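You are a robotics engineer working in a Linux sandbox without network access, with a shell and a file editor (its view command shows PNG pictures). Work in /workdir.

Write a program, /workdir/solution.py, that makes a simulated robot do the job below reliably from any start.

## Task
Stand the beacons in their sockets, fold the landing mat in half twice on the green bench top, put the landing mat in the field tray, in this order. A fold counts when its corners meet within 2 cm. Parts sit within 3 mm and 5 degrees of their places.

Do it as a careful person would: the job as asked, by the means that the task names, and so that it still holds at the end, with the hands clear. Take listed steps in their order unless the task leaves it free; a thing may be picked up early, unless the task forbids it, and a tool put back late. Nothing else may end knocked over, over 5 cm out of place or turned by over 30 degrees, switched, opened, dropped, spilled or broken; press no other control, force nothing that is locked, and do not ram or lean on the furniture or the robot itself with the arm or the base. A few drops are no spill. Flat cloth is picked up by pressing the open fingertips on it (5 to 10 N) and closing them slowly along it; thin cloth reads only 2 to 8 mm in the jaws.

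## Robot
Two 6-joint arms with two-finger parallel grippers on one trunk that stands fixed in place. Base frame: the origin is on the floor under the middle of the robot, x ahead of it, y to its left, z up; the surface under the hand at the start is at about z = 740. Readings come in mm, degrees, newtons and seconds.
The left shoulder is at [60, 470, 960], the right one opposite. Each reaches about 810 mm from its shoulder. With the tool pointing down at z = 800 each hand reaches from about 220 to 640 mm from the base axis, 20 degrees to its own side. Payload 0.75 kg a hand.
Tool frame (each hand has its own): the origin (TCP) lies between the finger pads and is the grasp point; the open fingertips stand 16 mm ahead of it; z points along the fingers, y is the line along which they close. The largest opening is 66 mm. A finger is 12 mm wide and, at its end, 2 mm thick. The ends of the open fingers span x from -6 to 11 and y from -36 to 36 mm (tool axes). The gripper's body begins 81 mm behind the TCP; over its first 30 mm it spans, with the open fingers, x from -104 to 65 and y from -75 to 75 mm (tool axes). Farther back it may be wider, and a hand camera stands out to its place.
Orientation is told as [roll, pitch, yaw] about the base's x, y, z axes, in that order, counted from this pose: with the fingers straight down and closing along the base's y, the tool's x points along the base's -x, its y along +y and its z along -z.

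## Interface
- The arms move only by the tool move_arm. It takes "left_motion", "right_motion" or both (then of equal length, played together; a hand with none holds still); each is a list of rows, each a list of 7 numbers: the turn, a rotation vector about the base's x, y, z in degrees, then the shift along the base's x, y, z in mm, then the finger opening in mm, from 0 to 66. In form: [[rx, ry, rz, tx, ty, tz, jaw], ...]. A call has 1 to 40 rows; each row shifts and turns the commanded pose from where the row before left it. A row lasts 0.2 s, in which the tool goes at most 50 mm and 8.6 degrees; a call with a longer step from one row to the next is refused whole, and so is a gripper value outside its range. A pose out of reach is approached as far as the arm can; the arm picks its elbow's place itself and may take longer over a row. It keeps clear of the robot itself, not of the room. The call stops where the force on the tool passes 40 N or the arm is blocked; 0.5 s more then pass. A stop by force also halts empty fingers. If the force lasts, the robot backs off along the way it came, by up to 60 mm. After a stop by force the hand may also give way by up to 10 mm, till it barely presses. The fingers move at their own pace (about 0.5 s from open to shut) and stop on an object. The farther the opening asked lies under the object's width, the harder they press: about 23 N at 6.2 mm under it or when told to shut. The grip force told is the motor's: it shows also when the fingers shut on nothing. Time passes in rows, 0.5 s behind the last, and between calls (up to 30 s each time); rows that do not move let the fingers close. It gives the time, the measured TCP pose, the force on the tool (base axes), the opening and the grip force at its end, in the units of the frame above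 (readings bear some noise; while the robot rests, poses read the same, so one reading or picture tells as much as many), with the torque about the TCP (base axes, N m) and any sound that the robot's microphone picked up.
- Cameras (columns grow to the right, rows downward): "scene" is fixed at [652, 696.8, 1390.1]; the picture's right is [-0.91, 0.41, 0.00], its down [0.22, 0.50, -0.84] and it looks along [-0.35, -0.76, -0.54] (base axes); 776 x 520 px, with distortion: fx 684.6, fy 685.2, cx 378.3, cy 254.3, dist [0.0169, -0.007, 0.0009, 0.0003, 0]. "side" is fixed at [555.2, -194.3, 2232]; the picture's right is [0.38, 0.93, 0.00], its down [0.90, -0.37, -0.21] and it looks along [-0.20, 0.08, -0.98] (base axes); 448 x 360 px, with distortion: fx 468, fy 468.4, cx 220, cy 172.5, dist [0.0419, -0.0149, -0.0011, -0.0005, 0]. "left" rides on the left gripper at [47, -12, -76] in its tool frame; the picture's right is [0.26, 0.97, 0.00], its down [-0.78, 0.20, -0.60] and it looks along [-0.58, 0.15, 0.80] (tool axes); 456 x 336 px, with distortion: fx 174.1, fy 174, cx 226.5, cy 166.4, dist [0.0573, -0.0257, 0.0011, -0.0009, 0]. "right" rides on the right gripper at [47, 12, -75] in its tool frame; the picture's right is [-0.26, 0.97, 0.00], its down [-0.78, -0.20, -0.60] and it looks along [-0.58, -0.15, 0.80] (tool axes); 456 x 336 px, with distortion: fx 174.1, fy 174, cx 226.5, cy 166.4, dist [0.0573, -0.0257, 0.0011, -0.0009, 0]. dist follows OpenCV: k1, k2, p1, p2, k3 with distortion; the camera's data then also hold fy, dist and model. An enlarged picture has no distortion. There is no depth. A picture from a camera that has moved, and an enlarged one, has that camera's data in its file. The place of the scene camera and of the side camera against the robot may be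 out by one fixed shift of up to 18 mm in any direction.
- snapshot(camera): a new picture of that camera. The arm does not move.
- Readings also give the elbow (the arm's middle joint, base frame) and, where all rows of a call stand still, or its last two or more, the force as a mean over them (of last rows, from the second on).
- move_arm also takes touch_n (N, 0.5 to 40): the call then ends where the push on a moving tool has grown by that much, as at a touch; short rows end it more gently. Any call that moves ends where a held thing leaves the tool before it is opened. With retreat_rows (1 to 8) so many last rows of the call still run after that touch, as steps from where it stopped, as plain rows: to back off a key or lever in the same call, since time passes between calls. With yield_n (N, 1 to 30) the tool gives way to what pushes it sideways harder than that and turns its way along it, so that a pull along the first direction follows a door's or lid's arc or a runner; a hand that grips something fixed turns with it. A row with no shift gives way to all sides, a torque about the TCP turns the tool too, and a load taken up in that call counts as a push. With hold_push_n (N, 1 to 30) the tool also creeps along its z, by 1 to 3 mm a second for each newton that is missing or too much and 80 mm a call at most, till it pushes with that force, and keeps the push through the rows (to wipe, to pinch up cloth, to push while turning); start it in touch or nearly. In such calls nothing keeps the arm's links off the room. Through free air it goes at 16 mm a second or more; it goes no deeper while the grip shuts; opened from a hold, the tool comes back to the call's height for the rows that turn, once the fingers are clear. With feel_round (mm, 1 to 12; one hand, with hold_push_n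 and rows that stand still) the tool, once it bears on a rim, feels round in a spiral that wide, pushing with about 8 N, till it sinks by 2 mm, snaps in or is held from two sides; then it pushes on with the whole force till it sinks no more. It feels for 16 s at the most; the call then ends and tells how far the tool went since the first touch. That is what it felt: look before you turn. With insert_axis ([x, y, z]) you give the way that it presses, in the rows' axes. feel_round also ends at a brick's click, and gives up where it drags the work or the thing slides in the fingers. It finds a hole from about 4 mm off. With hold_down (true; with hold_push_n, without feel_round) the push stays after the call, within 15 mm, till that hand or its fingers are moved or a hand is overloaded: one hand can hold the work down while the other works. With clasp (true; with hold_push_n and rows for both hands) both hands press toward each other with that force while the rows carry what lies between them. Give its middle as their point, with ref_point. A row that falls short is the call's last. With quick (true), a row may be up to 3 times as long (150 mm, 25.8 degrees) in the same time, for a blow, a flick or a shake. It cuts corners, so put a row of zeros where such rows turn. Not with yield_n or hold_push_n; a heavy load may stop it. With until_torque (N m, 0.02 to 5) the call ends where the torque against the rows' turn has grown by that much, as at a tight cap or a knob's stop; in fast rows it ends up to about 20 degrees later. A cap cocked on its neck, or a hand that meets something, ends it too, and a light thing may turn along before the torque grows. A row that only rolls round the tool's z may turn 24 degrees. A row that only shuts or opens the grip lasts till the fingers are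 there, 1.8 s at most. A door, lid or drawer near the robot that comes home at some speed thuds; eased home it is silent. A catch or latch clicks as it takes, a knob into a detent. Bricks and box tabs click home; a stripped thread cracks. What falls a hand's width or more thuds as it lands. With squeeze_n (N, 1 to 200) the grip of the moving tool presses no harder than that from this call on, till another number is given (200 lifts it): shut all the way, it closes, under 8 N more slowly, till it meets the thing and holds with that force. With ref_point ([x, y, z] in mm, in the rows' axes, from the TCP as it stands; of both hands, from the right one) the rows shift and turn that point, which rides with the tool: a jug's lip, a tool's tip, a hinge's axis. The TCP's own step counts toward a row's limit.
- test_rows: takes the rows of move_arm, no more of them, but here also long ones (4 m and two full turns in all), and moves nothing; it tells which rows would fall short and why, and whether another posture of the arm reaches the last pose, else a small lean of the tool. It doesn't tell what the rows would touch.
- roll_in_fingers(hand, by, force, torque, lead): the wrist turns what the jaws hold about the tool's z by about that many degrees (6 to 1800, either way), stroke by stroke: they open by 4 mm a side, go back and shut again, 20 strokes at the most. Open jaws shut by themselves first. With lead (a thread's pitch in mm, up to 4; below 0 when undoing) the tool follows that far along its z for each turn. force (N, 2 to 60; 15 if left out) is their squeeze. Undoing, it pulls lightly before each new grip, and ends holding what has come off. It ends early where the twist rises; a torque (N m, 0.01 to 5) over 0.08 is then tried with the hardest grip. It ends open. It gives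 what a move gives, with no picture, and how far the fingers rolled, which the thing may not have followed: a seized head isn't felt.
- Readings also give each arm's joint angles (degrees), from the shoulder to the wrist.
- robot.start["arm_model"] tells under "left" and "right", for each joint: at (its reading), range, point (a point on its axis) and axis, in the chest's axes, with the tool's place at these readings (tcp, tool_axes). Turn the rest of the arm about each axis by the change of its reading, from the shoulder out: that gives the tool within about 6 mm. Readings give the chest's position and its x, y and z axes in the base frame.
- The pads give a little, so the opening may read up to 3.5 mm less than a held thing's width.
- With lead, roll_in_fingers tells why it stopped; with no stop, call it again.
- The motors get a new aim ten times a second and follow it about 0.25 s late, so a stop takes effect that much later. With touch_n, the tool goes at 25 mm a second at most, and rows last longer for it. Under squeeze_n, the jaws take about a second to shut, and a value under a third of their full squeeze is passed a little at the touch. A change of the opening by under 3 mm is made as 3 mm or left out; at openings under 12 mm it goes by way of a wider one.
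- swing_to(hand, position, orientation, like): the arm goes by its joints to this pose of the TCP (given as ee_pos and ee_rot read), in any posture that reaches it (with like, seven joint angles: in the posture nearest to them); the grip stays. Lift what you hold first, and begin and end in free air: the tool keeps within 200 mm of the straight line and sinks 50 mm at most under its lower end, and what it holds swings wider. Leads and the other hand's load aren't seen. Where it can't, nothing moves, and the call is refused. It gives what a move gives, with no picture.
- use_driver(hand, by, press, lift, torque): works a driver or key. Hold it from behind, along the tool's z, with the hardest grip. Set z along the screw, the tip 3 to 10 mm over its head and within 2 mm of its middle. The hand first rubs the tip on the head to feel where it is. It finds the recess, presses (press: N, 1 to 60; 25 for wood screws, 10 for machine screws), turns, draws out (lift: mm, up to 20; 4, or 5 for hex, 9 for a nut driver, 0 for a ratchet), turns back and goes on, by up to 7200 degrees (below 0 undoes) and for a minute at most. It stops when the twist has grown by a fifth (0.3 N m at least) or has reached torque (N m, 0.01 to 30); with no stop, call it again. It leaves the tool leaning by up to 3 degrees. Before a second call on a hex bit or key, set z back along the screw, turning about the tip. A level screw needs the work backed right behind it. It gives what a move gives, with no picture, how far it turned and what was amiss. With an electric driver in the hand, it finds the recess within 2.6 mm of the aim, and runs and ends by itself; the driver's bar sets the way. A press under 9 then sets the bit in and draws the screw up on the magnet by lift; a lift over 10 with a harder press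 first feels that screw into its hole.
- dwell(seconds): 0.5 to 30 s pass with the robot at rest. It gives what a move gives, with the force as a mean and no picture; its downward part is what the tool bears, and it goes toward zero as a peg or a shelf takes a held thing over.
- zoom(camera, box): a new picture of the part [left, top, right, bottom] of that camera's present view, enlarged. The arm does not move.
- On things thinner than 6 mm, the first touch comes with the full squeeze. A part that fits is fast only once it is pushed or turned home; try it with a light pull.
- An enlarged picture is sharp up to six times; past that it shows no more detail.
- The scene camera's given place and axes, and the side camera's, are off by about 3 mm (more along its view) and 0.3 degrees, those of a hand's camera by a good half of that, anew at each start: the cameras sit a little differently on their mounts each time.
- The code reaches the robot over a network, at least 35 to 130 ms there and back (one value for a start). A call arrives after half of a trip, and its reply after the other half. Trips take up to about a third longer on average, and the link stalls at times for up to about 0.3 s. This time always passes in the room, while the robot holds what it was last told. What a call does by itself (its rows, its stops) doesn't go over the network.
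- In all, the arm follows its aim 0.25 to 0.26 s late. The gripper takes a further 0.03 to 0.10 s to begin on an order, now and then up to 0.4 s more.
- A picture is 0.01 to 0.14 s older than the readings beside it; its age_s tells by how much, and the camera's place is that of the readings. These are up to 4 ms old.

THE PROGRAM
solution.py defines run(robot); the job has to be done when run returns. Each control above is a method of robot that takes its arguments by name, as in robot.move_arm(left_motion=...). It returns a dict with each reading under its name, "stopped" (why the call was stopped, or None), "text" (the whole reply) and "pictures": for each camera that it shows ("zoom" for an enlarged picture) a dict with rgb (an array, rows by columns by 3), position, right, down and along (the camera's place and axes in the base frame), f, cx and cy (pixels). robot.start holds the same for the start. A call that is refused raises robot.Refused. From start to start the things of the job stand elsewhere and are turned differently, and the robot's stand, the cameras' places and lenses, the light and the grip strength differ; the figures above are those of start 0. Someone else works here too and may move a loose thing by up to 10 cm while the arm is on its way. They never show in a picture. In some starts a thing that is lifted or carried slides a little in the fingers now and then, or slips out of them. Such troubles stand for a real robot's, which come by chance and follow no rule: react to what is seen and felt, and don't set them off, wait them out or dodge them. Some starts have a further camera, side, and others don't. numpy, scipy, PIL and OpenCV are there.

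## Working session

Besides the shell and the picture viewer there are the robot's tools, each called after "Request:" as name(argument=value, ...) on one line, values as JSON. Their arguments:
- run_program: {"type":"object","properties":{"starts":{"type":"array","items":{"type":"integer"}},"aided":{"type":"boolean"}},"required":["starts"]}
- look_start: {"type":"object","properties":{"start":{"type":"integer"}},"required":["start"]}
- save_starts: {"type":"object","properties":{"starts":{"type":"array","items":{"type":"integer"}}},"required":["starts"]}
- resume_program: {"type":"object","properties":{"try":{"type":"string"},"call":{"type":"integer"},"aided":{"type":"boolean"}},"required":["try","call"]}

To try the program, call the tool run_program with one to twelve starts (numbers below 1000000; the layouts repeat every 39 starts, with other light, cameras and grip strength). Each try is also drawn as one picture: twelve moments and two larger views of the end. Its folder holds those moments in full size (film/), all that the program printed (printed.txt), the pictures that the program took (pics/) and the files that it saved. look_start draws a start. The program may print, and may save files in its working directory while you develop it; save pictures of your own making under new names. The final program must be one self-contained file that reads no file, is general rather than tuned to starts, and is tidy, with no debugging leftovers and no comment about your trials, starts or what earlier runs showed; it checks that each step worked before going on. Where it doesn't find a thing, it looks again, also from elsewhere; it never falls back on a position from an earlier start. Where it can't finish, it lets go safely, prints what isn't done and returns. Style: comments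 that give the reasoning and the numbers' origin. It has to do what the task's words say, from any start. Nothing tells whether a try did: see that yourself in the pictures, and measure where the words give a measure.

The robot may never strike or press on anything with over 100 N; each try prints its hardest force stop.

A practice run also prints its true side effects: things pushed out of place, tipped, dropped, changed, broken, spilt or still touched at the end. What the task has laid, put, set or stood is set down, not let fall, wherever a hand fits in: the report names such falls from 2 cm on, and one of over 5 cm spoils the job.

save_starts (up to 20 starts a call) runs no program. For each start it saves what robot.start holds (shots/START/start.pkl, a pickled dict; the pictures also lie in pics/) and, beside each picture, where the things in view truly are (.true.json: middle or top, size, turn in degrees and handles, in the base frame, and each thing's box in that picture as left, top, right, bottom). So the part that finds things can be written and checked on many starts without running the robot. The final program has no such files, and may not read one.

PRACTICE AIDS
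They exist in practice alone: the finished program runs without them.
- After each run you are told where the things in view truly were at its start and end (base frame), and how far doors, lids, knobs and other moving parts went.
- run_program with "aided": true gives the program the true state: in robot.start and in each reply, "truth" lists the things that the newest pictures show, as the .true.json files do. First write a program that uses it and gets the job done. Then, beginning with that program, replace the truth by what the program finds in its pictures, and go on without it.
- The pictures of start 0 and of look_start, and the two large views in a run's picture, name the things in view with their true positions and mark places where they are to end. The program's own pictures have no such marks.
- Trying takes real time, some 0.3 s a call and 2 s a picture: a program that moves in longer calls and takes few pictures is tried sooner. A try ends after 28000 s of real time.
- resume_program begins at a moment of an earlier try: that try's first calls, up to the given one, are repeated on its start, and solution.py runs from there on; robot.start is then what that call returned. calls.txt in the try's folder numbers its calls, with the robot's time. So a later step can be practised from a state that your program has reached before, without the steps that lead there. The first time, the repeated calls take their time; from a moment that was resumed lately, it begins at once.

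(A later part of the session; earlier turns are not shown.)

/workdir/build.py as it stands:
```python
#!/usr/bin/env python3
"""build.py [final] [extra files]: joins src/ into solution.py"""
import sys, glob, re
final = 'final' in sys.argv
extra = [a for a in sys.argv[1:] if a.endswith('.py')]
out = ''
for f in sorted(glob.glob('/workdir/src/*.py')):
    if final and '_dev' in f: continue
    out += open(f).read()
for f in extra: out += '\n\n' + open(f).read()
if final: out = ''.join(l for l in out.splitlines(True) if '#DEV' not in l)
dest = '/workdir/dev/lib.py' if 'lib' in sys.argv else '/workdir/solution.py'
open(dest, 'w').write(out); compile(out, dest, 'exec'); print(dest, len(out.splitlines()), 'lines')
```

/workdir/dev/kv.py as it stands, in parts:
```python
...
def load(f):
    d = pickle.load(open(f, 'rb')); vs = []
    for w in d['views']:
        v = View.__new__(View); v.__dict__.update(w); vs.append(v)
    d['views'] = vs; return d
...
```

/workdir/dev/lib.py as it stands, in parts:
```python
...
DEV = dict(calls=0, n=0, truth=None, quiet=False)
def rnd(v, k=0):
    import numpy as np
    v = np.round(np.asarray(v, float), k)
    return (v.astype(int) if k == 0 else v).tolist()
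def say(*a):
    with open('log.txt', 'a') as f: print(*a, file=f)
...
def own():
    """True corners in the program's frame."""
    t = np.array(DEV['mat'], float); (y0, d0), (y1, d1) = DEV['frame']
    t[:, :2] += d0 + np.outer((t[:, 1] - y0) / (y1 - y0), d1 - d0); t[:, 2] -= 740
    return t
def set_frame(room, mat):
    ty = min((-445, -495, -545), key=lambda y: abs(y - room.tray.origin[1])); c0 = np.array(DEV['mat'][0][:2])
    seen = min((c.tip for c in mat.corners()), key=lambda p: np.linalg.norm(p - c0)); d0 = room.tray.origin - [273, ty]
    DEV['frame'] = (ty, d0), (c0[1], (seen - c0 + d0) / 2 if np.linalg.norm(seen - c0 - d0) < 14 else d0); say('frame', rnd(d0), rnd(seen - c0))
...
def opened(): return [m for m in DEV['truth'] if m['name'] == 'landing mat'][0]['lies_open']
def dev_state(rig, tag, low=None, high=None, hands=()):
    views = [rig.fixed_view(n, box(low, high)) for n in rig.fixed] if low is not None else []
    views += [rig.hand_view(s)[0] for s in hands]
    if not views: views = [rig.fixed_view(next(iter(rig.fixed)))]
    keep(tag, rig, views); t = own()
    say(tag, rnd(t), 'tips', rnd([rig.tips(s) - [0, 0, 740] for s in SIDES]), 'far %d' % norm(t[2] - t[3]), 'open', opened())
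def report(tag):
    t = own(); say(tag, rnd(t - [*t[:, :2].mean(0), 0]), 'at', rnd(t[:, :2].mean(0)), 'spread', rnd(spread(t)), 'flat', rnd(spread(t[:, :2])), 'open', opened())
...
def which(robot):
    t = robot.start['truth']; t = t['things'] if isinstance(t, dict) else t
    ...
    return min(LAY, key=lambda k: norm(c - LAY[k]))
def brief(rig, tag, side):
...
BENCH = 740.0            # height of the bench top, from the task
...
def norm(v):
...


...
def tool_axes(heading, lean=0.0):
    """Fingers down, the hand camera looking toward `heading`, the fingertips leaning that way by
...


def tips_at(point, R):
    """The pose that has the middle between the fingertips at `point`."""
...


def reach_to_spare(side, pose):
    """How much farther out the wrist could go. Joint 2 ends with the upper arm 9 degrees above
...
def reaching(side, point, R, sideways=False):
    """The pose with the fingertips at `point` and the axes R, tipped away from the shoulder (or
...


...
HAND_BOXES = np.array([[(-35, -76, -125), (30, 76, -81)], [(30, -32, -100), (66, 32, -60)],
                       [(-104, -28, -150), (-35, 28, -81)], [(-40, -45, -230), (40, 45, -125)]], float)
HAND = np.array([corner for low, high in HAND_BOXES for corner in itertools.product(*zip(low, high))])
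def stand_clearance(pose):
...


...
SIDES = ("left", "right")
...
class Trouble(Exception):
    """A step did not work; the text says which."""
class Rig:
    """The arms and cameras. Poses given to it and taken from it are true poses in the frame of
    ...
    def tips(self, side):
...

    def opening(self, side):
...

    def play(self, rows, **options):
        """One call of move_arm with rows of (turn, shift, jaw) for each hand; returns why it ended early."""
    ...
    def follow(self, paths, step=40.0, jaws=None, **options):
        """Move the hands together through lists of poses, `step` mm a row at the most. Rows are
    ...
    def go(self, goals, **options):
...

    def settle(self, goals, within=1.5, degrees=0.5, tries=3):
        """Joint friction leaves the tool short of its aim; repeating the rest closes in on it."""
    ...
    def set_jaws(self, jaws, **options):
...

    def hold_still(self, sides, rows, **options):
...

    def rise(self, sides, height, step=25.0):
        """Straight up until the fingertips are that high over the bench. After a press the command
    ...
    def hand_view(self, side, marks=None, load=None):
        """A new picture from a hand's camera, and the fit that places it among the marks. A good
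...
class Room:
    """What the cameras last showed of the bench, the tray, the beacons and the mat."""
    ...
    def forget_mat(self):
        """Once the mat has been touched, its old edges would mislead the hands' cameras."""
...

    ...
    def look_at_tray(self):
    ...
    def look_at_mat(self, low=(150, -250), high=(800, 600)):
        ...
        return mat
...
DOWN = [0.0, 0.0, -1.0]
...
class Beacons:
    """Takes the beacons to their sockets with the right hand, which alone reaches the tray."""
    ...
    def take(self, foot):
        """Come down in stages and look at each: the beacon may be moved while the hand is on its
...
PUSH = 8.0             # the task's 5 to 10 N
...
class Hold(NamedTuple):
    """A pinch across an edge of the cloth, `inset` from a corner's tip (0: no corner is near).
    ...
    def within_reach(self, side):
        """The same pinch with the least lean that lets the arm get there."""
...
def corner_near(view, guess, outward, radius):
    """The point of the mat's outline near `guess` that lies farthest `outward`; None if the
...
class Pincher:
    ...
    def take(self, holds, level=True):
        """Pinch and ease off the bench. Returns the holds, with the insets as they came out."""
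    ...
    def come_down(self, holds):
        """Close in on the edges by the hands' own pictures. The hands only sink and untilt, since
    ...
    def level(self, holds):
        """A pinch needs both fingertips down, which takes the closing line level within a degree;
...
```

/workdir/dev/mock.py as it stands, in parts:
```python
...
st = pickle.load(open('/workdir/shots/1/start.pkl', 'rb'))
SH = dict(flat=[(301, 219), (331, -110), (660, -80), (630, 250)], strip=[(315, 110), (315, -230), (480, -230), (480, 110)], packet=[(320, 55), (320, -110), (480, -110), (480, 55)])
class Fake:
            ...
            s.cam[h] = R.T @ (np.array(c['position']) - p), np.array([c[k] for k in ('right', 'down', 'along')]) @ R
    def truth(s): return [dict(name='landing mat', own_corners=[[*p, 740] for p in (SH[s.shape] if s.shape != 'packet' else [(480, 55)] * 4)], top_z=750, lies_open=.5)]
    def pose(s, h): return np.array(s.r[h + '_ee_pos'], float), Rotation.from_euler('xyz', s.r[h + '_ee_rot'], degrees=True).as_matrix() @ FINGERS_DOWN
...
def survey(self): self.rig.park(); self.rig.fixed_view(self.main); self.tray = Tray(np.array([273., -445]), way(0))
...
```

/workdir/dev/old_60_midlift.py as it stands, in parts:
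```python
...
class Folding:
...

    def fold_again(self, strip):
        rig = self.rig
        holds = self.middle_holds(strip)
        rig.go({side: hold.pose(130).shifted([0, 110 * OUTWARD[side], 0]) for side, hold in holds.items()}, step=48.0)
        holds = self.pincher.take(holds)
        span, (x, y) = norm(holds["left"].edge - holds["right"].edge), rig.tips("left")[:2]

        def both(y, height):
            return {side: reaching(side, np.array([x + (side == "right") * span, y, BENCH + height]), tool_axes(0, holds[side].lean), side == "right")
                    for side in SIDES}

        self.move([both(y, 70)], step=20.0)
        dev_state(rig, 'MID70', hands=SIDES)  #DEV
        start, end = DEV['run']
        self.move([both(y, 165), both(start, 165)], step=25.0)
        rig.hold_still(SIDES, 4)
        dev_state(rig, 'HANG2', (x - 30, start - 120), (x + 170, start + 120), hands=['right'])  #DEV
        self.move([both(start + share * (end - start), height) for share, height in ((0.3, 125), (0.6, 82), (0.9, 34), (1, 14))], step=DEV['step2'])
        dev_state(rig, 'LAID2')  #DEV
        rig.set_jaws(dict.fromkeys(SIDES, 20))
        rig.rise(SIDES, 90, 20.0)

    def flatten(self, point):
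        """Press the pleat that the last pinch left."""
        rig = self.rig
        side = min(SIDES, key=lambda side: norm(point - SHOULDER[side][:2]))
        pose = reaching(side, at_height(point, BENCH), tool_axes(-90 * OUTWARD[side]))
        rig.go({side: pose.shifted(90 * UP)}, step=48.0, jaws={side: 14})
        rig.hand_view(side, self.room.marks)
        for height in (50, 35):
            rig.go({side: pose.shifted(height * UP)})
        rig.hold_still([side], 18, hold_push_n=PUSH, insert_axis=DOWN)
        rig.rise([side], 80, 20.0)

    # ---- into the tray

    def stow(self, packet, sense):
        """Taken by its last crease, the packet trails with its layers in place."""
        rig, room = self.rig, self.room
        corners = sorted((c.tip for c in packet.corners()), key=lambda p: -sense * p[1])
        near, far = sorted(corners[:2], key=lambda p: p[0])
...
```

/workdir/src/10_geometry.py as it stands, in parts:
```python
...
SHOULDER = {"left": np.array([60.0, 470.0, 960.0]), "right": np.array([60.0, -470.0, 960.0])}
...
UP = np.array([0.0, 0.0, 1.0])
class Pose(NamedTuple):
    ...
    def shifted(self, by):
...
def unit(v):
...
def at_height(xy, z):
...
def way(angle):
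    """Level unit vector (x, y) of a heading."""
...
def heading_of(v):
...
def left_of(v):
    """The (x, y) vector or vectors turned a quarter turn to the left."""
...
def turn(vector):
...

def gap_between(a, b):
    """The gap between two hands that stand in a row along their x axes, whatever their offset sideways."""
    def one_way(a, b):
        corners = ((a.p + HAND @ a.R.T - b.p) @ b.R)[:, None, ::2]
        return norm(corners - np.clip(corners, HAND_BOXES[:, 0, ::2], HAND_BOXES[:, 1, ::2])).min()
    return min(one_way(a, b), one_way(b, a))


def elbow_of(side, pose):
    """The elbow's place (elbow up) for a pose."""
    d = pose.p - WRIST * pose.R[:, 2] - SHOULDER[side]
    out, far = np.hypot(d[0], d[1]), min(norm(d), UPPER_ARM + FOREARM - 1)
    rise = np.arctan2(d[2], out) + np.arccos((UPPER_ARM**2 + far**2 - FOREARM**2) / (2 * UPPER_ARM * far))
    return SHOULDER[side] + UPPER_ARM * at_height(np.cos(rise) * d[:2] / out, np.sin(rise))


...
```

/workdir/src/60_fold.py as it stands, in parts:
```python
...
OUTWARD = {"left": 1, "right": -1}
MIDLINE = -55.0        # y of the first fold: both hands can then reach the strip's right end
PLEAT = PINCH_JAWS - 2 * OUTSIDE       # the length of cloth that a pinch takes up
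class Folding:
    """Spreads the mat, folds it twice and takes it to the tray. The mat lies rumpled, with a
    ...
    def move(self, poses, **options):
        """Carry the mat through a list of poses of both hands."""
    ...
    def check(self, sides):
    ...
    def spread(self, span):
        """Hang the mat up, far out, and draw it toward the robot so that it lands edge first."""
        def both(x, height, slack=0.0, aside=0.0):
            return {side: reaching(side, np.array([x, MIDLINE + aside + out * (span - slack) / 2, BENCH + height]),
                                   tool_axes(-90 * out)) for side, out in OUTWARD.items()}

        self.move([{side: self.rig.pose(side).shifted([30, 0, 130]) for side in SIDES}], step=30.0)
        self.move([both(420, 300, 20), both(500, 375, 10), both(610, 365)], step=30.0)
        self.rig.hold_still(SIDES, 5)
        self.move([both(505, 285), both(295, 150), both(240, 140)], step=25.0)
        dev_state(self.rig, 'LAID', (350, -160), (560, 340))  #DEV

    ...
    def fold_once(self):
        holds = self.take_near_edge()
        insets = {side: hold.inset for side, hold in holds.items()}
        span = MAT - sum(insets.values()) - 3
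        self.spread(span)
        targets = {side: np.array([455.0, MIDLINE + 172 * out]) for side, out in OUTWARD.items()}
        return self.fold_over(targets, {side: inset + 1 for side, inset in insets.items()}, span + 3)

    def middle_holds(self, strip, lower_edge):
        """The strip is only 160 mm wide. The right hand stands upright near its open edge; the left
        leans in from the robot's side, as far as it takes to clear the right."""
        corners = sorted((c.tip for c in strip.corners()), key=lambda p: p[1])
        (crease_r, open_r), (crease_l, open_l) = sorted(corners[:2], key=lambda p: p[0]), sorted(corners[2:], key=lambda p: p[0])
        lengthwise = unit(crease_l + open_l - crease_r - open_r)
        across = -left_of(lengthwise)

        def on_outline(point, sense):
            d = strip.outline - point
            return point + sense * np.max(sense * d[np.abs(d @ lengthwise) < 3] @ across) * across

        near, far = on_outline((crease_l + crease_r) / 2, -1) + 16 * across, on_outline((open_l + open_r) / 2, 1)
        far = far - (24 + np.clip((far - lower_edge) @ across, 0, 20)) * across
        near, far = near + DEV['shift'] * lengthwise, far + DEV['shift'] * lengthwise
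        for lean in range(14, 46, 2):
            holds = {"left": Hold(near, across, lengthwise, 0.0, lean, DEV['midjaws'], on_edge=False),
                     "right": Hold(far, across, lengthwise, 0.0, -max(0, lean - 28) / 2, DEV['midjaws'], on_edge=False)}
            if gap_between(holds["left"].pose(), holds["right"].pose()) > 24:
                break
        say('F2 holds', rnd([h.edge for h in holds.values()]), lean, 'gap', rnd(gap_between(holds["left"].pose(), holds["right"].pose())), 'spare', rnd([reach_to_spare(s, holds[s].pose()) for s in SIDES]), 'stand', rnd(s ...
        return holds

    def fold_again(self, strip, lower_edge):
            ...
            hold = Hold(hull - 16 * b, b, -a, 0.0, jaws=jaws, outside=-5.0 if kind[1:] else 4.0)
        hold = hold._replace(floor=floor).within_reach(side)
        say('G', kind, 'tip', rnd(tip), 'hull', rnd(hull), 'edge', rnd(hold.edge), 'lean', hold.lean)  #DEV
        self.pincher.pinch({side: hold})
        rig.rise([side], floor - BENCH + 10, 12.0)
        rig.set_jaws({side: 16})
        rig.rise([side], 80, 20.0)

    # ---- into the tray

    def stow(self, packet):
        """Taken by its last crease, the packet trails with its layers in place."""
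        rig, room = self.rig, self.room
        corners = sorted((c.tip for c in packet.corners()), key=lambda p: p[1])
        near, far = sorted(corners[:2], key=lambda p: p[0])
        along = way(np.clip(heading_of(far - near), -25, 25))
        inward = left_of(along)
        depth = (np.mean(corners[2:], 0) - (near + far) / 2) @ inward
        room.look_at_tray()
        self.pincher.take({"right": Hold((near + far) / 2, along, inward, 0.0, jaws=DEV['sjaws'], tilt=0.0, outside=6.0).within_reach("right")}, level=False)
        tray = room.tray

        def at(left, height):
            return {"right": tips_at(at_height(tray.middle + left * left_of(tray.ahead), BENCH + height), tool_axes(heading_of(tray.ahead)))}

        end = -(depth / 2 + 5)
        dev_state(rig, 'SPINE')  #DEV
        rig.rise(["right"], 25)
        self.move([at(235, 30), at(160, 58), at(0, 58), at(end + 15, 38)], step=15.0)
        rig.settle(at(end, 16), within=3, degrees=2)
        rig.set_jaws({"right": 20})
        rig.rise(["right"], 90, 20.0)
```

View /workdir/view/a.png

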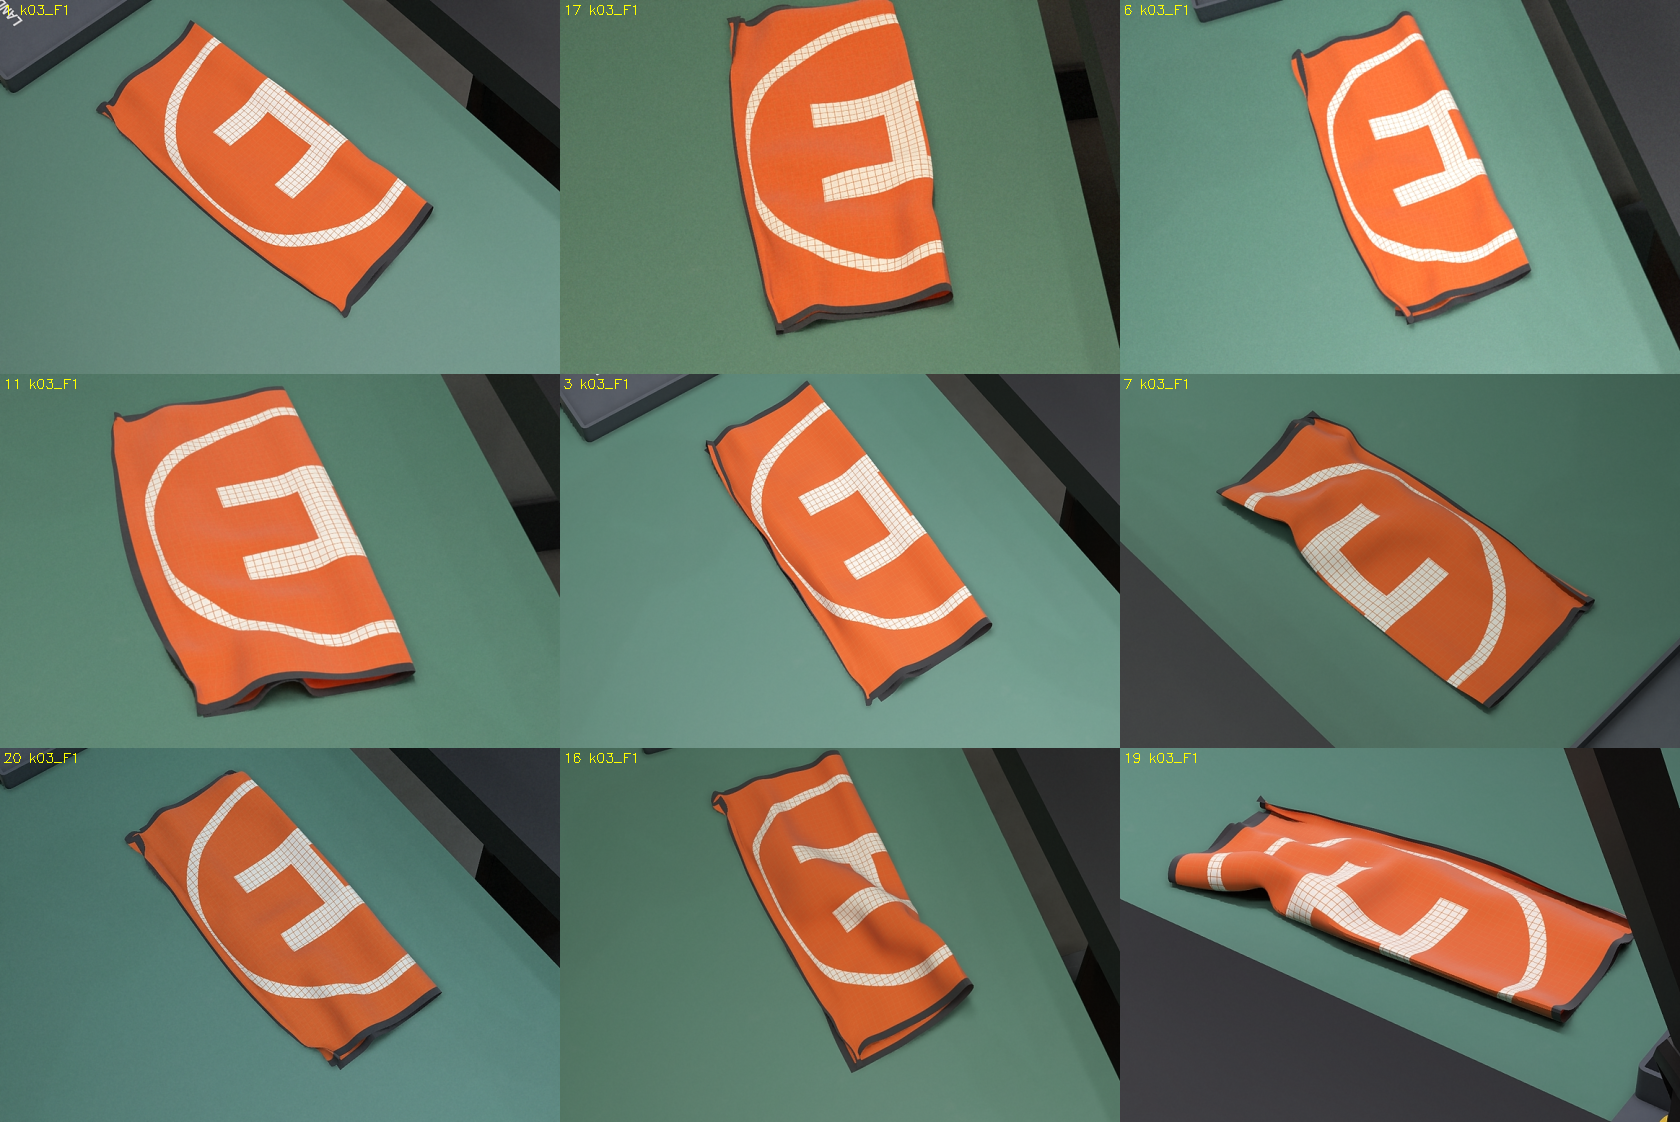

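```bash
cd /workdir; cat > /tmp/g.py <<'E'
exec(open('/workdir/dev/lib.py').read())
SK = np.array([low + (high - low) * np.array(t) for low, high in HAND_BOXES for t in itertools.product(np.linspace(0, 1, 7), repeat=3)])
def gap(a, b):
    def one(a, b):
        p = ((a.p + SK @ a.R.T - b.p) @ b.R)[:, None]
        return norm(p - np.clip(p, HAND_BOXES[:, 0], HAND_BOXES[:, 1])).min()
    return min(one(a, b), one(b, a))
def low(P): return (P.p + HAND @ P.R.T)[:, 2].min() - BENCH
for hl in (-90,-78,-66):
  L = tips_at(np.array([280,-200,BENCH]), tool_axes(hl, 38))
  print('left', hl, 'spare', rnd(reach_to_spare('left', L)), 'stand', rnd(stand_clearance(L)), 'low', rnd(low(L)))
  for hr, off in ((0,(108,8)),(50,(100,5)),(70,(98,-3)),(90,(96,-5))):
    print('  right', hr, [(l, rnd(gap(L, tips_at(np.array([280+off[0],-200+off[1],BENCH]), tool_axes(hr, l))))) for l in (-30,-20,-10,0,10,20,30,38)])
print('lay')
for hr in (0,50,70,90):
  for l in (-20,0,20,30):
    R = reaching('right', np.array([390,118,BENCH+10]), tool_axes(hr,l))
    print(hr,l,'tilt',rnd(np.degrees(np.arccos(-R.R[2,2]))),'spare',rnd(reach_to_spare('right',R)),'low',rnd(low(R)),[(hl,ll,rnd(gap(R,tips_at(np.array([295,118,BENCH+10]),tool_axes(hl,ll))))) for hl in (-78,-60) for ll in (20,38)])
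import pickle
st=pickle.load(open('/workdir/shots/1/start.pkl','rb'))
for s in SIDES: print([j['range'] for j in st['arm_model'][s]['joints']] if 'joints' in st['arm_model'][s] else st['arm_model'][s].keys())
E
python3 /tmp/g.py
```

```text
left -90 spare 5 stand 31 low 19
  right 0 [(-30, 13), (-20, 0), (-10, 0), (0, 0), (10, 0), (20, 0), (30, 0), (38, 0)]
  right 50 [(-30, 0), (-20, 0), (-10, 0), (0, 0), (10, 0), (20, 0), (30, 0), (38, 0)]
  right 70 [(-30, 0), (-20, 0), (-10, 0), (0, 0), (10, 0), (20, 0), (30, 0), (38, 13)]
  right 90 [(-30, 0), (-20, 0), (-10, 0), (0, 0), (10, 0), (20, 0), (30, 20), (38, 38)]
left -78 spare 12 stand 10 low 19
  right 0 [(-30, 22), (-20, 9), (-10, 5), (0, 2), (10, 0), (20, 0), (30, 0), (38, 0)]
  right 50 [(-30, 0), (-20, 0), (-10, 0), (0, 0), (10, 0), (20, 0), (30, 0), (38, 0)]
  right 70 [(-30, 0), (-20, 0), (-10, 0), (0, 0), (10, 0), (20, 0), (30, 0), (38, 14)]
  right 90 [(-30, 0), (-20, 0), (-10, 0), (0, 0), (10, 0), (20, 1), (30, 23), (38, 36)]
left -66 spare 12 stand -7 low 19
  right 0 [(-30, 38), (-20, 26), (-10, 19), (0, 13), (10, 4), (20, 0), (30, 0), (38, 0)]
  right 50 [(-30, 4), (-20, 0), (-10, 0), (0, 0), (10, 0), (20, 0), (30, 0), (38, 0)]
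  right 70 [(-30, 0), (-20, 0), (-10, 0), (0, 0), (10, 0), (20, 0), (30, 0), (38, 13)]
  right 90 [(-30, 0), (-20, 0), (-10, 0), (0, 0), (10, 0), (20, 3), (30, 25), (38, 33)]
lay
0 -20 tilt 38 spare 25 low 39 [(-78, 20, 10), (-78, 38, 24), (-60, 20, 3), (-60, 38, 23)]
0 0 tilt 28 spare 21 low 49 [(-78, 20, 0), (-78, 38, 0), (-60, 20, 0), (-60, 38, 0)]
0 20 tilt 38 spare 25 low 26 [(-78, 20, 0), (-78, 38, 0), (-60, 20, 0), (-60, 38, 0)]
0 30 tilt 46 spare 22 low 10 [(-78, 20, 0), (-78, 38, 0), (-60, 20, 0), (-60, 38, 0)]
50 -20 tilt 29 spare 21 low 42 [(-78, 20, 0), (-78, 38, 0), (-60, 20, 0), (-60, 38, 0)]
50 0 tilt 28 spare 21 low 44 [(-78, 20, 0), (-78, 38, 0), (-60, 20, 0), (-60, 38, 0)]
50 20 tilt 32 spare 30 low 39 [(-78, 20, 0), (-78, 38, 0), (-60, 20, 0), (-60, 38, 0)]
50 30 tilt 30 spare 24 low 43 [(-78, 20, 0), (-78, 38, 0), (-60, 20, 0), (-60, 38, 0)]
70 -20 tilt 28 spare 21 low 43 [(-78, 20, 0), (-78, 38, 0), (-60, 20, 0), (-60, 38, 0)]
70 0 tilt 28 spare 21 low 44 [(-78, 20, 0), (-78, 38, 0), (-60, 20, 0), (-60, 38, 0)]
70 20 tilt 32 spare 30 low 39 [(-78, 20, 0), (-78, 38, 0), (-60, 20, 0), (-60, 38, 0)]
70 30 tilt 30 spare 25 low 43 [(-78, 20, 0), (-78, 38, 0), (-60, 20, 0), (-60, 38, 0)]
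90 -20 tilt 32 spare 24 low 38 [(-78, 20, 0), (-78, 38, 0), (-60, 20, 0), (-60, 38, 0)]
90 0 tilt 28 spare 21 low 43 [(-78, 20, 0), (-78, 38, 0), (-60, 20, 0), (-60, 38, 0)]
90 20 tilt 31 spare 22 low 39 [(-78, 20, 0), (-78, 38, 20), (-60, 20, 0), (-60, 38, 17)]
90 30 tilt 34 spare 21 low 36 [(-78, 20, 0), (-78, 38, 27), (-60, 20, 0), (-60, 38, 27)]
dict_keys(['at', 'range', 'point', 'axis', 'slides', 'tcp', 'tool_axes'])
dict_keys(['at', 'range', 'point', 'axis', 'slides', 'tcp', 'tool_axes'])
```

```bash
cd /workdir; python3 dev/m.py view/a.png 2 800 shots/19/pics/*scene.png shots/7/pics/*scene.png shots/1/pics/*scene.png shots/1/pics/*side.png 2>&1 | tail -1; ls shots/19 shots/19/pics | head -20
```

```text
shots/19:
pics
start.pkl

shots/19/pics:
000_left.json
000_left.png
000_left.true.json
000_right.json
000_right.png
000_right.true.json
000_scene.json
000_scene.png
000_scene.true.json
000_side.json
000_side.png
000_side.true.json
```

View /workdir/view/a.png

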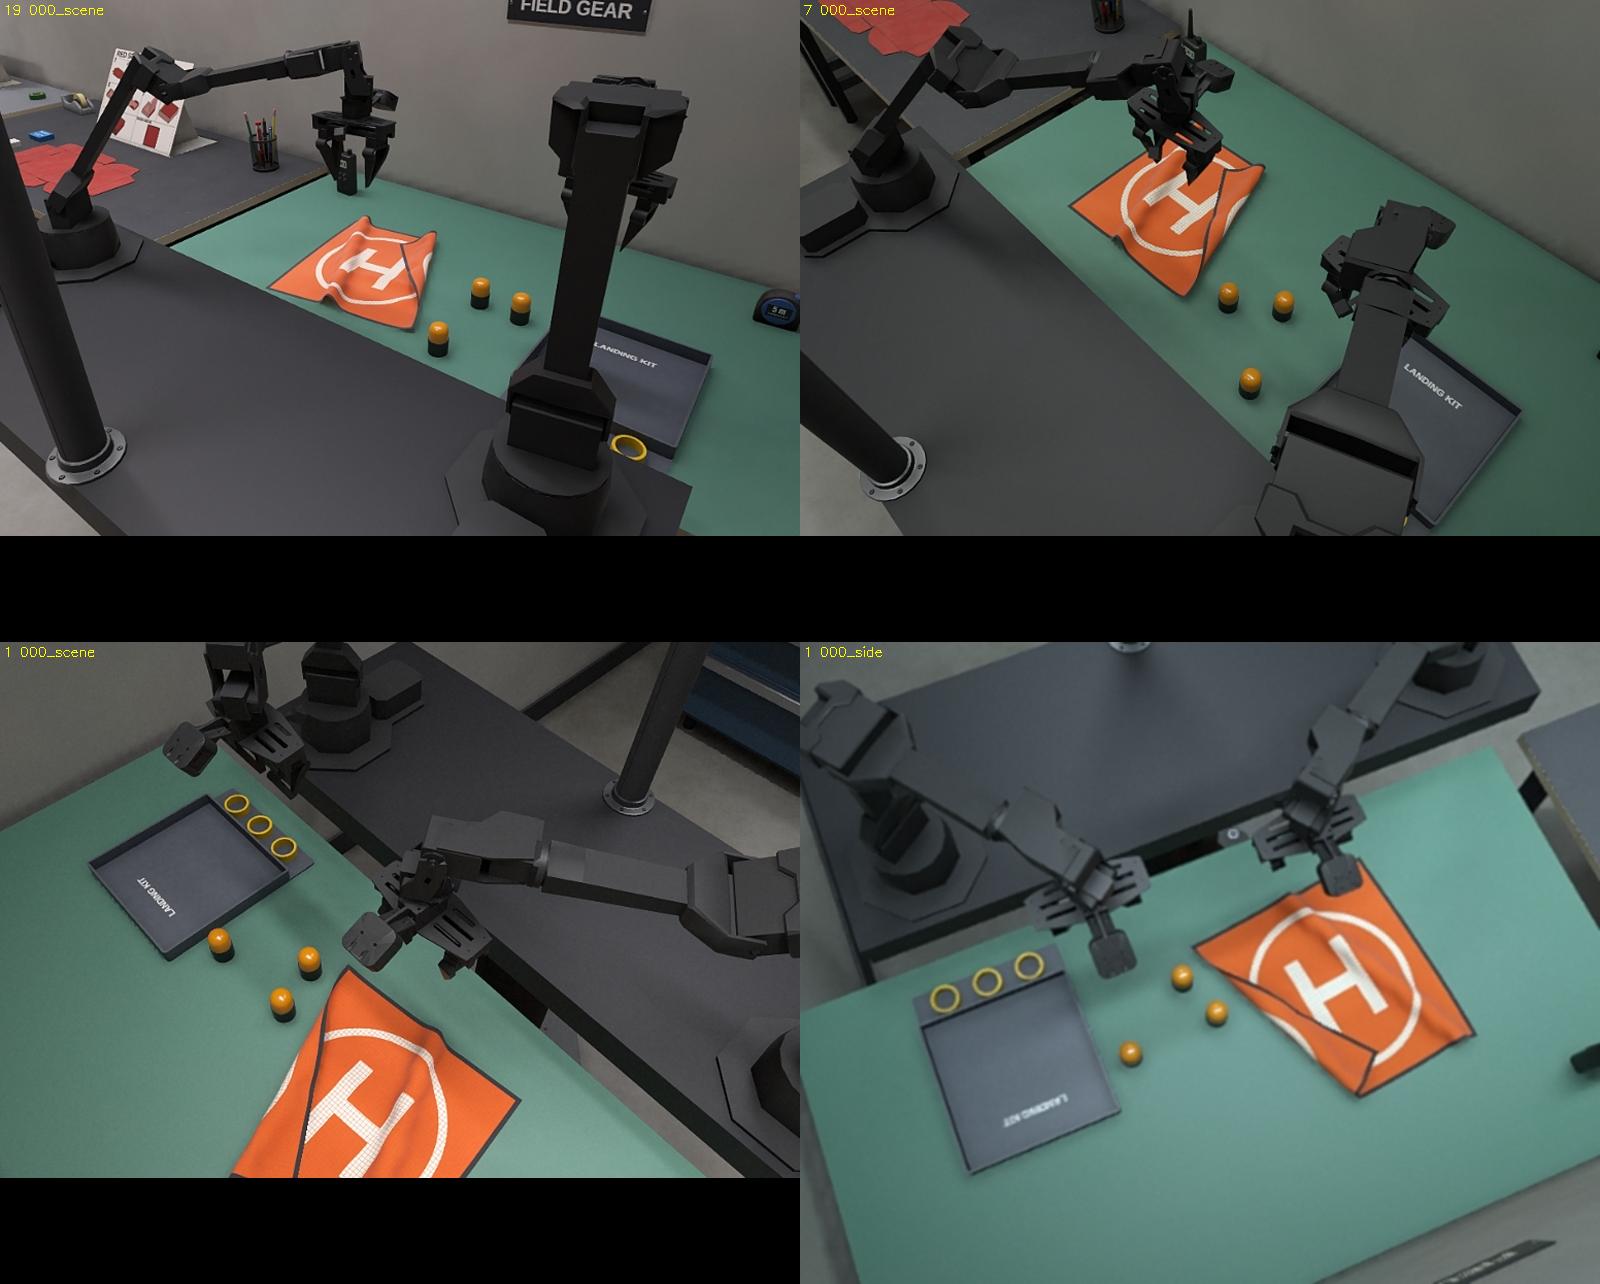

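```bash
cd /workdir; cp src/60_fold.py dev/old_60_027.py; python3 - <<'E'
import re
p='/workdir/src/10_geometry.py'; s=open(p).read()
a=s.index('def gap_between'); b=s.index('def elbow_of')
s=s[:a]+'''def gap_between(a, b):
    """The gap between two hands, from a grid of points in each to the boxes of the other."""
    grid = np.array(list(itertools.product(np.linspace(0, 1, 6), repeat=3)))
    body = np.vstack([low + (high - low) * grid for low, high in HAND_BOXES])

    def one_way(a, b):
        points = ((a.p + body @ a.R.T - b.p) @ b.R)[:, None]
        return norm(points - np.clip(points, HAND_BOXES[:, 0], HAND_BOXES[:, 1])).min()
    return min(one_way(a, b), one_way(b, a))


'''+s[b:]
open(p,'w').write(s)
p='/workdir/src/60_fold.py'; s=open(p).read()
s=s.replace('''        def both(x, height, slack=0.0, aside=0.0):
            return {side: reaching(side, np.array([x, MIDLINE + aside + out * (span - slack) / 2, BENCH + height]),''','''        def both(x, height, slack=0.0):
            return {side: reaching(side, np.array([x + 12 * out, MIDLINE + out * (span - slack) / 2, BENCH + height]),''')
s=s.replace("both(500, 375, 10), both(610, 365)]","both(480, 375, 10), both(565, 365)]").replace("[both(505, 285), both(295, 150), both(240, 140)]","[both(460, 285), both(250, 150), both(195, 140)]").replace("np.array([455.0, MIDLINE + 172 * out])","np.array([410.0, MIDLINE + 172 * out])")
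s=s.replace("MIDLINE = -55.0 ","MIDLINE = -50.0 ")
a=s.index('    def middle_holds'); b=s.index('    # ---- into the tray')
s=s[:a]+'''    def fold_again(self, strip):
        rig = self.rig
        corners = sorted((c.tip for c in strip.corners()), key=lambda p: p[1])
        (crease, stack), (far_crease, target) = sorted(corners[:2], key=lambda p: p[0]), sorted(corners[2:], key=lambda p: p[0])
        lengthwise = unit(far_crease + target - crease - stack)
        across = -left_of(lengthwise)
        hold = Hold(stack, way(heading_of(across) + 8), way(heading_of(lengthwise) + 8), -11.0, jaws=DEV['jaws2'], outside=DEV['outside2'])
        rig.go({"right": hold.pose(130)}, step=48.0)
        DEV['down'] = True  #DEV
        hold = self.pincher.take({"right": hold})["right"]
        DEV['down'] = False; brief(rig, 'EASED', 'right')  #DEV

        # the left hand takes the crease
        grip = rig.tips("right")[:2]
        d = strip.outline - grip
        edge = grip + 12 * lengthwise + np.min(d[np.abs(d @ lengthwise - 12) < 3] @ across) * across
        heading = next((h for h in range(-70, -90, -4) if stand_clearance(Hold(edge, way(h), way(h + 90), 0.0, 38, 32.0).pose()) > 14), -90)
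        other = Hold(edge, way(heading), way(heading + 90), 0.0, 38, 32.0, tilt=2.5, outside=6.0)

        def aside(point, left):
            options = [tips_at(point, turn([roll, 0, 0]) @ tool_axes(heading_of(across), lean)) for roll in range(0, 44, 4) for lean in range(-36, 21, 4)]
            options.sort(key=lambda pose: pose.R[2, 2])
            return min(options, key=lambda pose: max(0, 20 - reach_to_spare("right", pose)) + max(0, 22 - gap_between(pose, left)))

        rig.go({"right": aside(at_height(grip, BENCH + 20), other.pose())})
        say('F2 left', rnd(edge), heading, 'gap', rnd(gap_between(rig.pose("right"), other.pose())), 'spare', rnd(reach_to_spare("left", other.pose())), 'stand', rnd(stand_clearance(other.pose())))  #DEV
        rig.follow({"left": [other.pose(150).shifted([40, 200, 0]), other.pose(90).shifted([0, 60, 0])]}, step=48.0)
        self.pincher.take({"left": other})
        dev_state(rig, 'HELD2', grip - [150, 60], grip + 80)  #DEV
        offset = at_height((rig.tips("left") - rig.tips("right"))[:2], 0)
        grip = rig.tips("right")[:2]

        def aim():
            return target + hold.inset * across + DEV['flop2'] * lengthwise

        def both(back, height):
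            point = at_height(aim() - back * lengthwise + back / (2 * radius) * ((grip - aim()) @ across) * across, BENCH + height)
            left = tips_at(point + offset, other.pose().R)
            return {"left": left, "right": aside(point, left)}

        radius = (aim() - grip) @ lengthwise / 2 - 12

        def arc(angle, slack=12):
            forward, height = (radius - slack) * way(angle)
            return both(radius - forward, height)

        for angles, reach in (((150, 120, 90), 60), ((50,), 40)):
            self.move([arc(angle) for angle in angles], step=20.0)
            view = rig.hand_view("right")[0]
            tip = corner_near(view, target, across + lengthwise, reach)
            target = target if tip is None else tip
            say('AIM2', tip is not None, rnd(target), 'true', rnd(own()), 'tips', rnd(rig.tips('right')), 'gap', rnd(gap_between(rig.pose('left'), rig.pose('right'))))  #DEV
        self.move([arc(28), both(5, 34)], step=18.0)
        self.move([both(0, 20)])
        rig.set_jaws({"left": 20})
        rig.follow({"left": [rig.pose("left").shifted(-60 * rig.pose("left").R[:, 2]), rig.pose("left").shifted([30, 150, 130])]}, step=20.0)
        rig.settle({"right": reaching("right", at_height(aim(), BENCH + 12), rig.pose("right").R)}, within=2.5, degrees=2, tries=3)
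        self.check(["right"])
        DEV['tips'] = {s: rig.tips(s) for s in SIDES}; c = rig.tips('right')[:2]; dev_state(rig, 'BEFORE2', c - 80, c + 60, hands=['right']); say('  aim', rnd(aim()), 'rel', rnd(own() - [*c, 0]))  #DEV
        rig.set_jaws({"right": 12})
        if DEV['back2']:
            rig.go({"right": rig.pose("right").shifted(at_height(-36 * lengthwise, 0))}, step=9.0)
        rig.rise(["right"], 90, 20.0)

    def squeeze(self, side, tip, inward, by, floor=BENCH):
        """With the outer finger on a corner that stands out, close the fingers by `by`."""
        rig, jaws = self.rig, 46.0
        ahead = way(heading_of(tip - SHOULDER[side][:2]))
        along = left_of(inward) * np.sign(left_of(inward) @ ahead)
        hold = Hold(tip + (jaws / 2 + 3) * inward, along, inward, 0.0, jaws=jaws, floor=floor, on_edge=False).within_reach(side)
        self.pincher.level(self.pincher.come_down({side: hold}))
        brief(rig, 'DOWN', side)  #DEV
        rest = max(jaws - by, 12.0)
        rig.play({side: [(np.zeros(3), np.zeros(3), jaw) for jaw in (*np.arange(jaws - 4, rest, -4), rest, rest, rest)]},
                 hold_push_n=PUSH, insert_axis=DOWN)
        brief(rig, 'SHUT %.0f' % rig.opening(side), side)  #DEV
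        rig.rise([side], 70, 20.0)
        self.room.forget_mat()

'''+s[b:]
s=s.replace("jaws=DEV['sjaws'], tilt=0.0, outside=6.0).within_reach(\"right\")}, level=False)","jaws=DEV['sjaws'], tilt=2.0, outside=6.0).within_reach(\"right\")})")
s+='''
    def square_up(self, stack):
        """Slide the open corners into the tray's corner, whose walls stop each layer at one place."""
        rig, tray = self.rig, self.room.tray
        diagonal = unit(tray.ahead + left_of(tray.ahead))
        corner = tray.middle + 120 * np.sqrt(2) * diagonal
        start, end = stack - DEV['jig'] * diagonal, corner - 27 * diagonal
        R = tool_axes(heading_of(diagonal) - 90)
        pose = tips_at(at_height(start, BENCH + 4), R)
        rig.go({"right": pose.shifted(90 * UP)}, step=48.0, jaws={"right": 0})
        rig.hand_view("right", self.room.marks)
        for height in (50, 28):
            rig.go({"right": pose.shifted(height * UP)})
        rig.hold_still(["right"], 14, hold_push_n=3, insert_axis=DOWN)
        brief(rig, 'JDOWN', 'right')  #DEV
        for _ in range(3):
            rest = at_height(end - rig.tips("right")[:2], 0)
            if norm(rest) > 3:
                rig.go({"right": rig.pose("right").shifted(rest)}, step=8.0, hold_push_n=3, insert_axis=DOWN)
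        brief(rig, 'JPUSHED', 'right'); say('  corner', rnd(corner))  #DEV
        rig.rise(["right"], 80, 20.0)
'''
open(p,'w').write(s)
E
cat > dev/e20.py <<'E'
STARTS = [1, 17, 3, 6, 7, 20, 11, 14, 16, 19, 24, 33]
def run(robot):
    try: job(robot)
    except Trouble as t: say('GAVE UP', t); print('GAVE UP', t)
def job(robot):
    n = STARTS.index(which(robot)); DEV['quiet'] = True
    DEV['beyond'] = dict(left=-5, right=9); DEV['sjaws'] = 36.0
    DEV['jaws2'], DEV['outside2'] = ((54.0, -8.0), (66.0, -8.0), (66.0, 3.0))[n % 3]; DEV['back2'] = n // 3 % 2 == 0
    DEV['flop2'] = 0; DEV['jig'] = (50, 65)[n // 6]
    say('VAR', DEV['jaws2'], DEV['outside2'], 'back' if DEV['back2'] else 'plain', DEV['jig'])
    rig = Rig(robot); room = Room(rig); room.survey(); set_frame(room, room.look_at_mat())
    Beacons(rig, room).run(); say('BEACONS done', rig.readings['clock'])
    f = Folding(rig, room)
    f.fold_once()
    strip = f.look((180, -300), (560, 200)); t = own(); dev_state(rig, 'F1', (250, -250), (470, 130))
    say('FOLD1 err', rnd(t[0] - t[3]), rnd(t[1] - t[2]), 'open', opened())
    f.fold_again(strip)
    def look(tag, low=(190, -200), high=(540, 220)):
        packet = f.look(low, high); c = own()[:, :2].mean(0) - 40; dev_state(rig, tag, c - 100, c + 100); report(tag + '='); return packet
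    packet = look('F2'); say('F2 rel tips', rnd(own() - [*DEV['tips']['right'][:2], 0]))
    if spread(own()) > 80: raise Trouble('fold 2')
    for k in range(2):
        t = own()[:, :2]
        if spread(own()) <= 18: break
        i, j = max(itertools.permutations(range(4), 2), key=lambda p: norm(t[p[0]] - t[p[1]]) + 0.01 * (t[p[0]] - t[p[1]]).sum())
        u = unit(t[j] - t[i]); say('S', i, j, rnd(t[i]), rnd(u, 2))
        f.squeeze('left', t[i] - 3 * way(45) - 3 * u, u, 1.3 * norm(t[i] - t[j])); packet = look('S%d' % k)
    f.stow(packet); c = room.tray.middle; look('IN', c - 140, c + 140)
    f.square_up(own()[:, :2].mean(0)); look('JIG', c - 140, c + 140); room.look_at_tray()
E
./build.py dev/e20.py; sed -i 's/strip=\[(315, 110), (315, -230), (480, -230), (480, 110)\], packet=\[(320, 55), (320, -110), (480, -110), (480, 55)\]/strip=[(275, 120), (275, -222), (420, -222), (420, 120)], packet=[(275, 110), (275, -40), (420, -40), (420, 110)]/; s/else \[(480, 55)\] \* 4)/else [(420, 110), (400, 100), (410, 90), (420, 105)])/; s/s.r\[.left_ee_pos.\]\[2\] > 880: s.shape/s.r["left_ee_pos"][1] > 90: s.shape/' dev/mock.py; time python3 dev/mock.py 0; grep -vE '^ [0-9]+ t=|fit|TEXT' /tmp/mock/log.txt | sed 's/, /,/g' | cut -c1-170 | tail -42
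```

```text
/workdir/solution.py 1685 lines
GAVE UP the mat was not found
  LEVEL right z 0.1 off -1.0 [(2.8,0),(2.1,0),(1.4,0),(0.7,0),(0.0,-40)]
  DOWN [[-128,306,0],[-128,-35,0],[17,-35,0],[17,306,0]] tips [403,-187,0] spread 371
  SHUT 1.7 [[-128,306,0],[-128,-35,0],[17,-35,0],[17,306,0]] tips [403,-187,0] spread 371
PINCH [('right',1.7,16,-11,[403,-187,760])]
  EASED [[-128,306,0],[-128,-35,0],[17,-35,0],[17,306,0]] tips [403,-187,20] spread 371
F2 left [276,-175] -82 gap 24 spare 33 stand 18
  edge d21 off -1.0
  edge d23 off -0.2
  LEVEL left z -0.0 off -0.6 [(1.4,0),(0.9,0),(0.3,0),(-0.2,-40)]
PINCH [('left',1.7,16,0,[284,-174,760])]
HELD2 [[275,119,0],[275,-222,0],[420,-222,0],[420,119,0]] tips [[284,-174,20],[403,-187,20]] far 341 open 0.5
  corner d24 [420,118] was [420,118]
AIM2 True [420,118] true [[275,119,0],[275,-222,0],[420,-222,0],[420,119,0]] tips [406,-23,869] gap 23
  corner d25 [420,118] was [420,118]
AIM2 True [420,118] true [[275,119,0],[275,-222,0],[420,-222,0],[420,119,0]] tips [408,60,838] gap 32
  TRUE mat [[420,110,740],[400,100,740],[410,90,740],[420,105,740]] top 750 open 0.5
BEFORE2 [[420,109,0],[400,99,0],[410,89,0],[420,104,0]] tips [[320,281,150],[409,118,12]] far 18 open 0.5
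  aim [409,118] rel [[11,-9,0],[-9,-19,0],[1,-29,0],[11,-14,0]]
mat [[420,-39],[420,108],[276,108],[276,-39]] area 0.17 True
F2 [[420,109,0],[400,99,0],[410,89,0],[420,104,0]] tips [[235,625,294],[235,-625,294]] far 18 open 0.5
F2= [[8,9,0],[-13,-1,0],[-3,-11,0],[8,4,0]] at [413,100] spread 22 flat 22 open 0.5
F2 rel tips [[11,-9,0],[-9,-19,0],[1,-29,0],[11,-14,0]]
S 0 1 [420,109] [-0.89,-0.45]
  LEVEL left z 0.3 off -1.0 [(2.8,0),(2.1,0),(1.4,0),(0.7,0),(0.0,-40)]
  DOWN [[22,12,0],[2,2,0],[12,-8,0],[22,7,0]] tips [399,97,0] spread 22
  SHUT 17 [[22,12,0],[2,2,0],[12,-8,0],[22,7,0]] tips [399,97,0] spread 22
mat [[420,-39],[420,108],[276,108],[276,-39]] area 0.17 True
S0 [[420,109,0],[400,99,0],[410,89,0],[420,104,0]] tips [[235,625,294],[235,-625,294]] far 18 open 0.5
S0= [[8,9,0],[-13,-1,0],[-3,-11,0],[8,4,0]] at [413,100] spread 22 flat 22 open 0.5
S 0 1 [420,109] [-0.89,-0.45]
  LEVEL left z 0.2 off -1.0 [(2.8,0),(2.1,0),(1.4,0),(0.7,0),(0.0,-40)]
  DOWN [[22,12,0],[2,2,0],[12,-8,0],[22,7,0]] tips [399,97,0] spread 22
  SHUT 17 [[22,12,0],[2,2,0],[12,-8,0],[22,7,0]] tips [399,97,0] spread 22
mat [[420,-39],[420,108],[276,108],[276,-39]] area 0.17 True
S1 [[420,109,0],[400,99,0],[410,89,0],[420,104,0]] tips [[235,625,294],[235,-625,294]] far 18 open 0.5
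S1= [[8,9,0],[-13,-1,0],[-3,-11,0],[8,4,0]] at [413,100] spread 22 flat 22 open 0.5
  edge d34 off -1.0
  edge d36 off 0.0
  LEVEL right z 0.2 off -0.6 [(1.3,0),(0.6,0),(-0.1,-40)]
PINCH [('right',1.7,16,0,[348,-29,760])]
SPINE [[420,109,0],[400,99,0],[410,89,0],[420,104,0]] tips [[235,625,294],[348,-29,20]] far 18 open 0.5
GAVE UP the mat was not found
real	0m4.103s
user	0m7.393s
sys	0m0.222s
```

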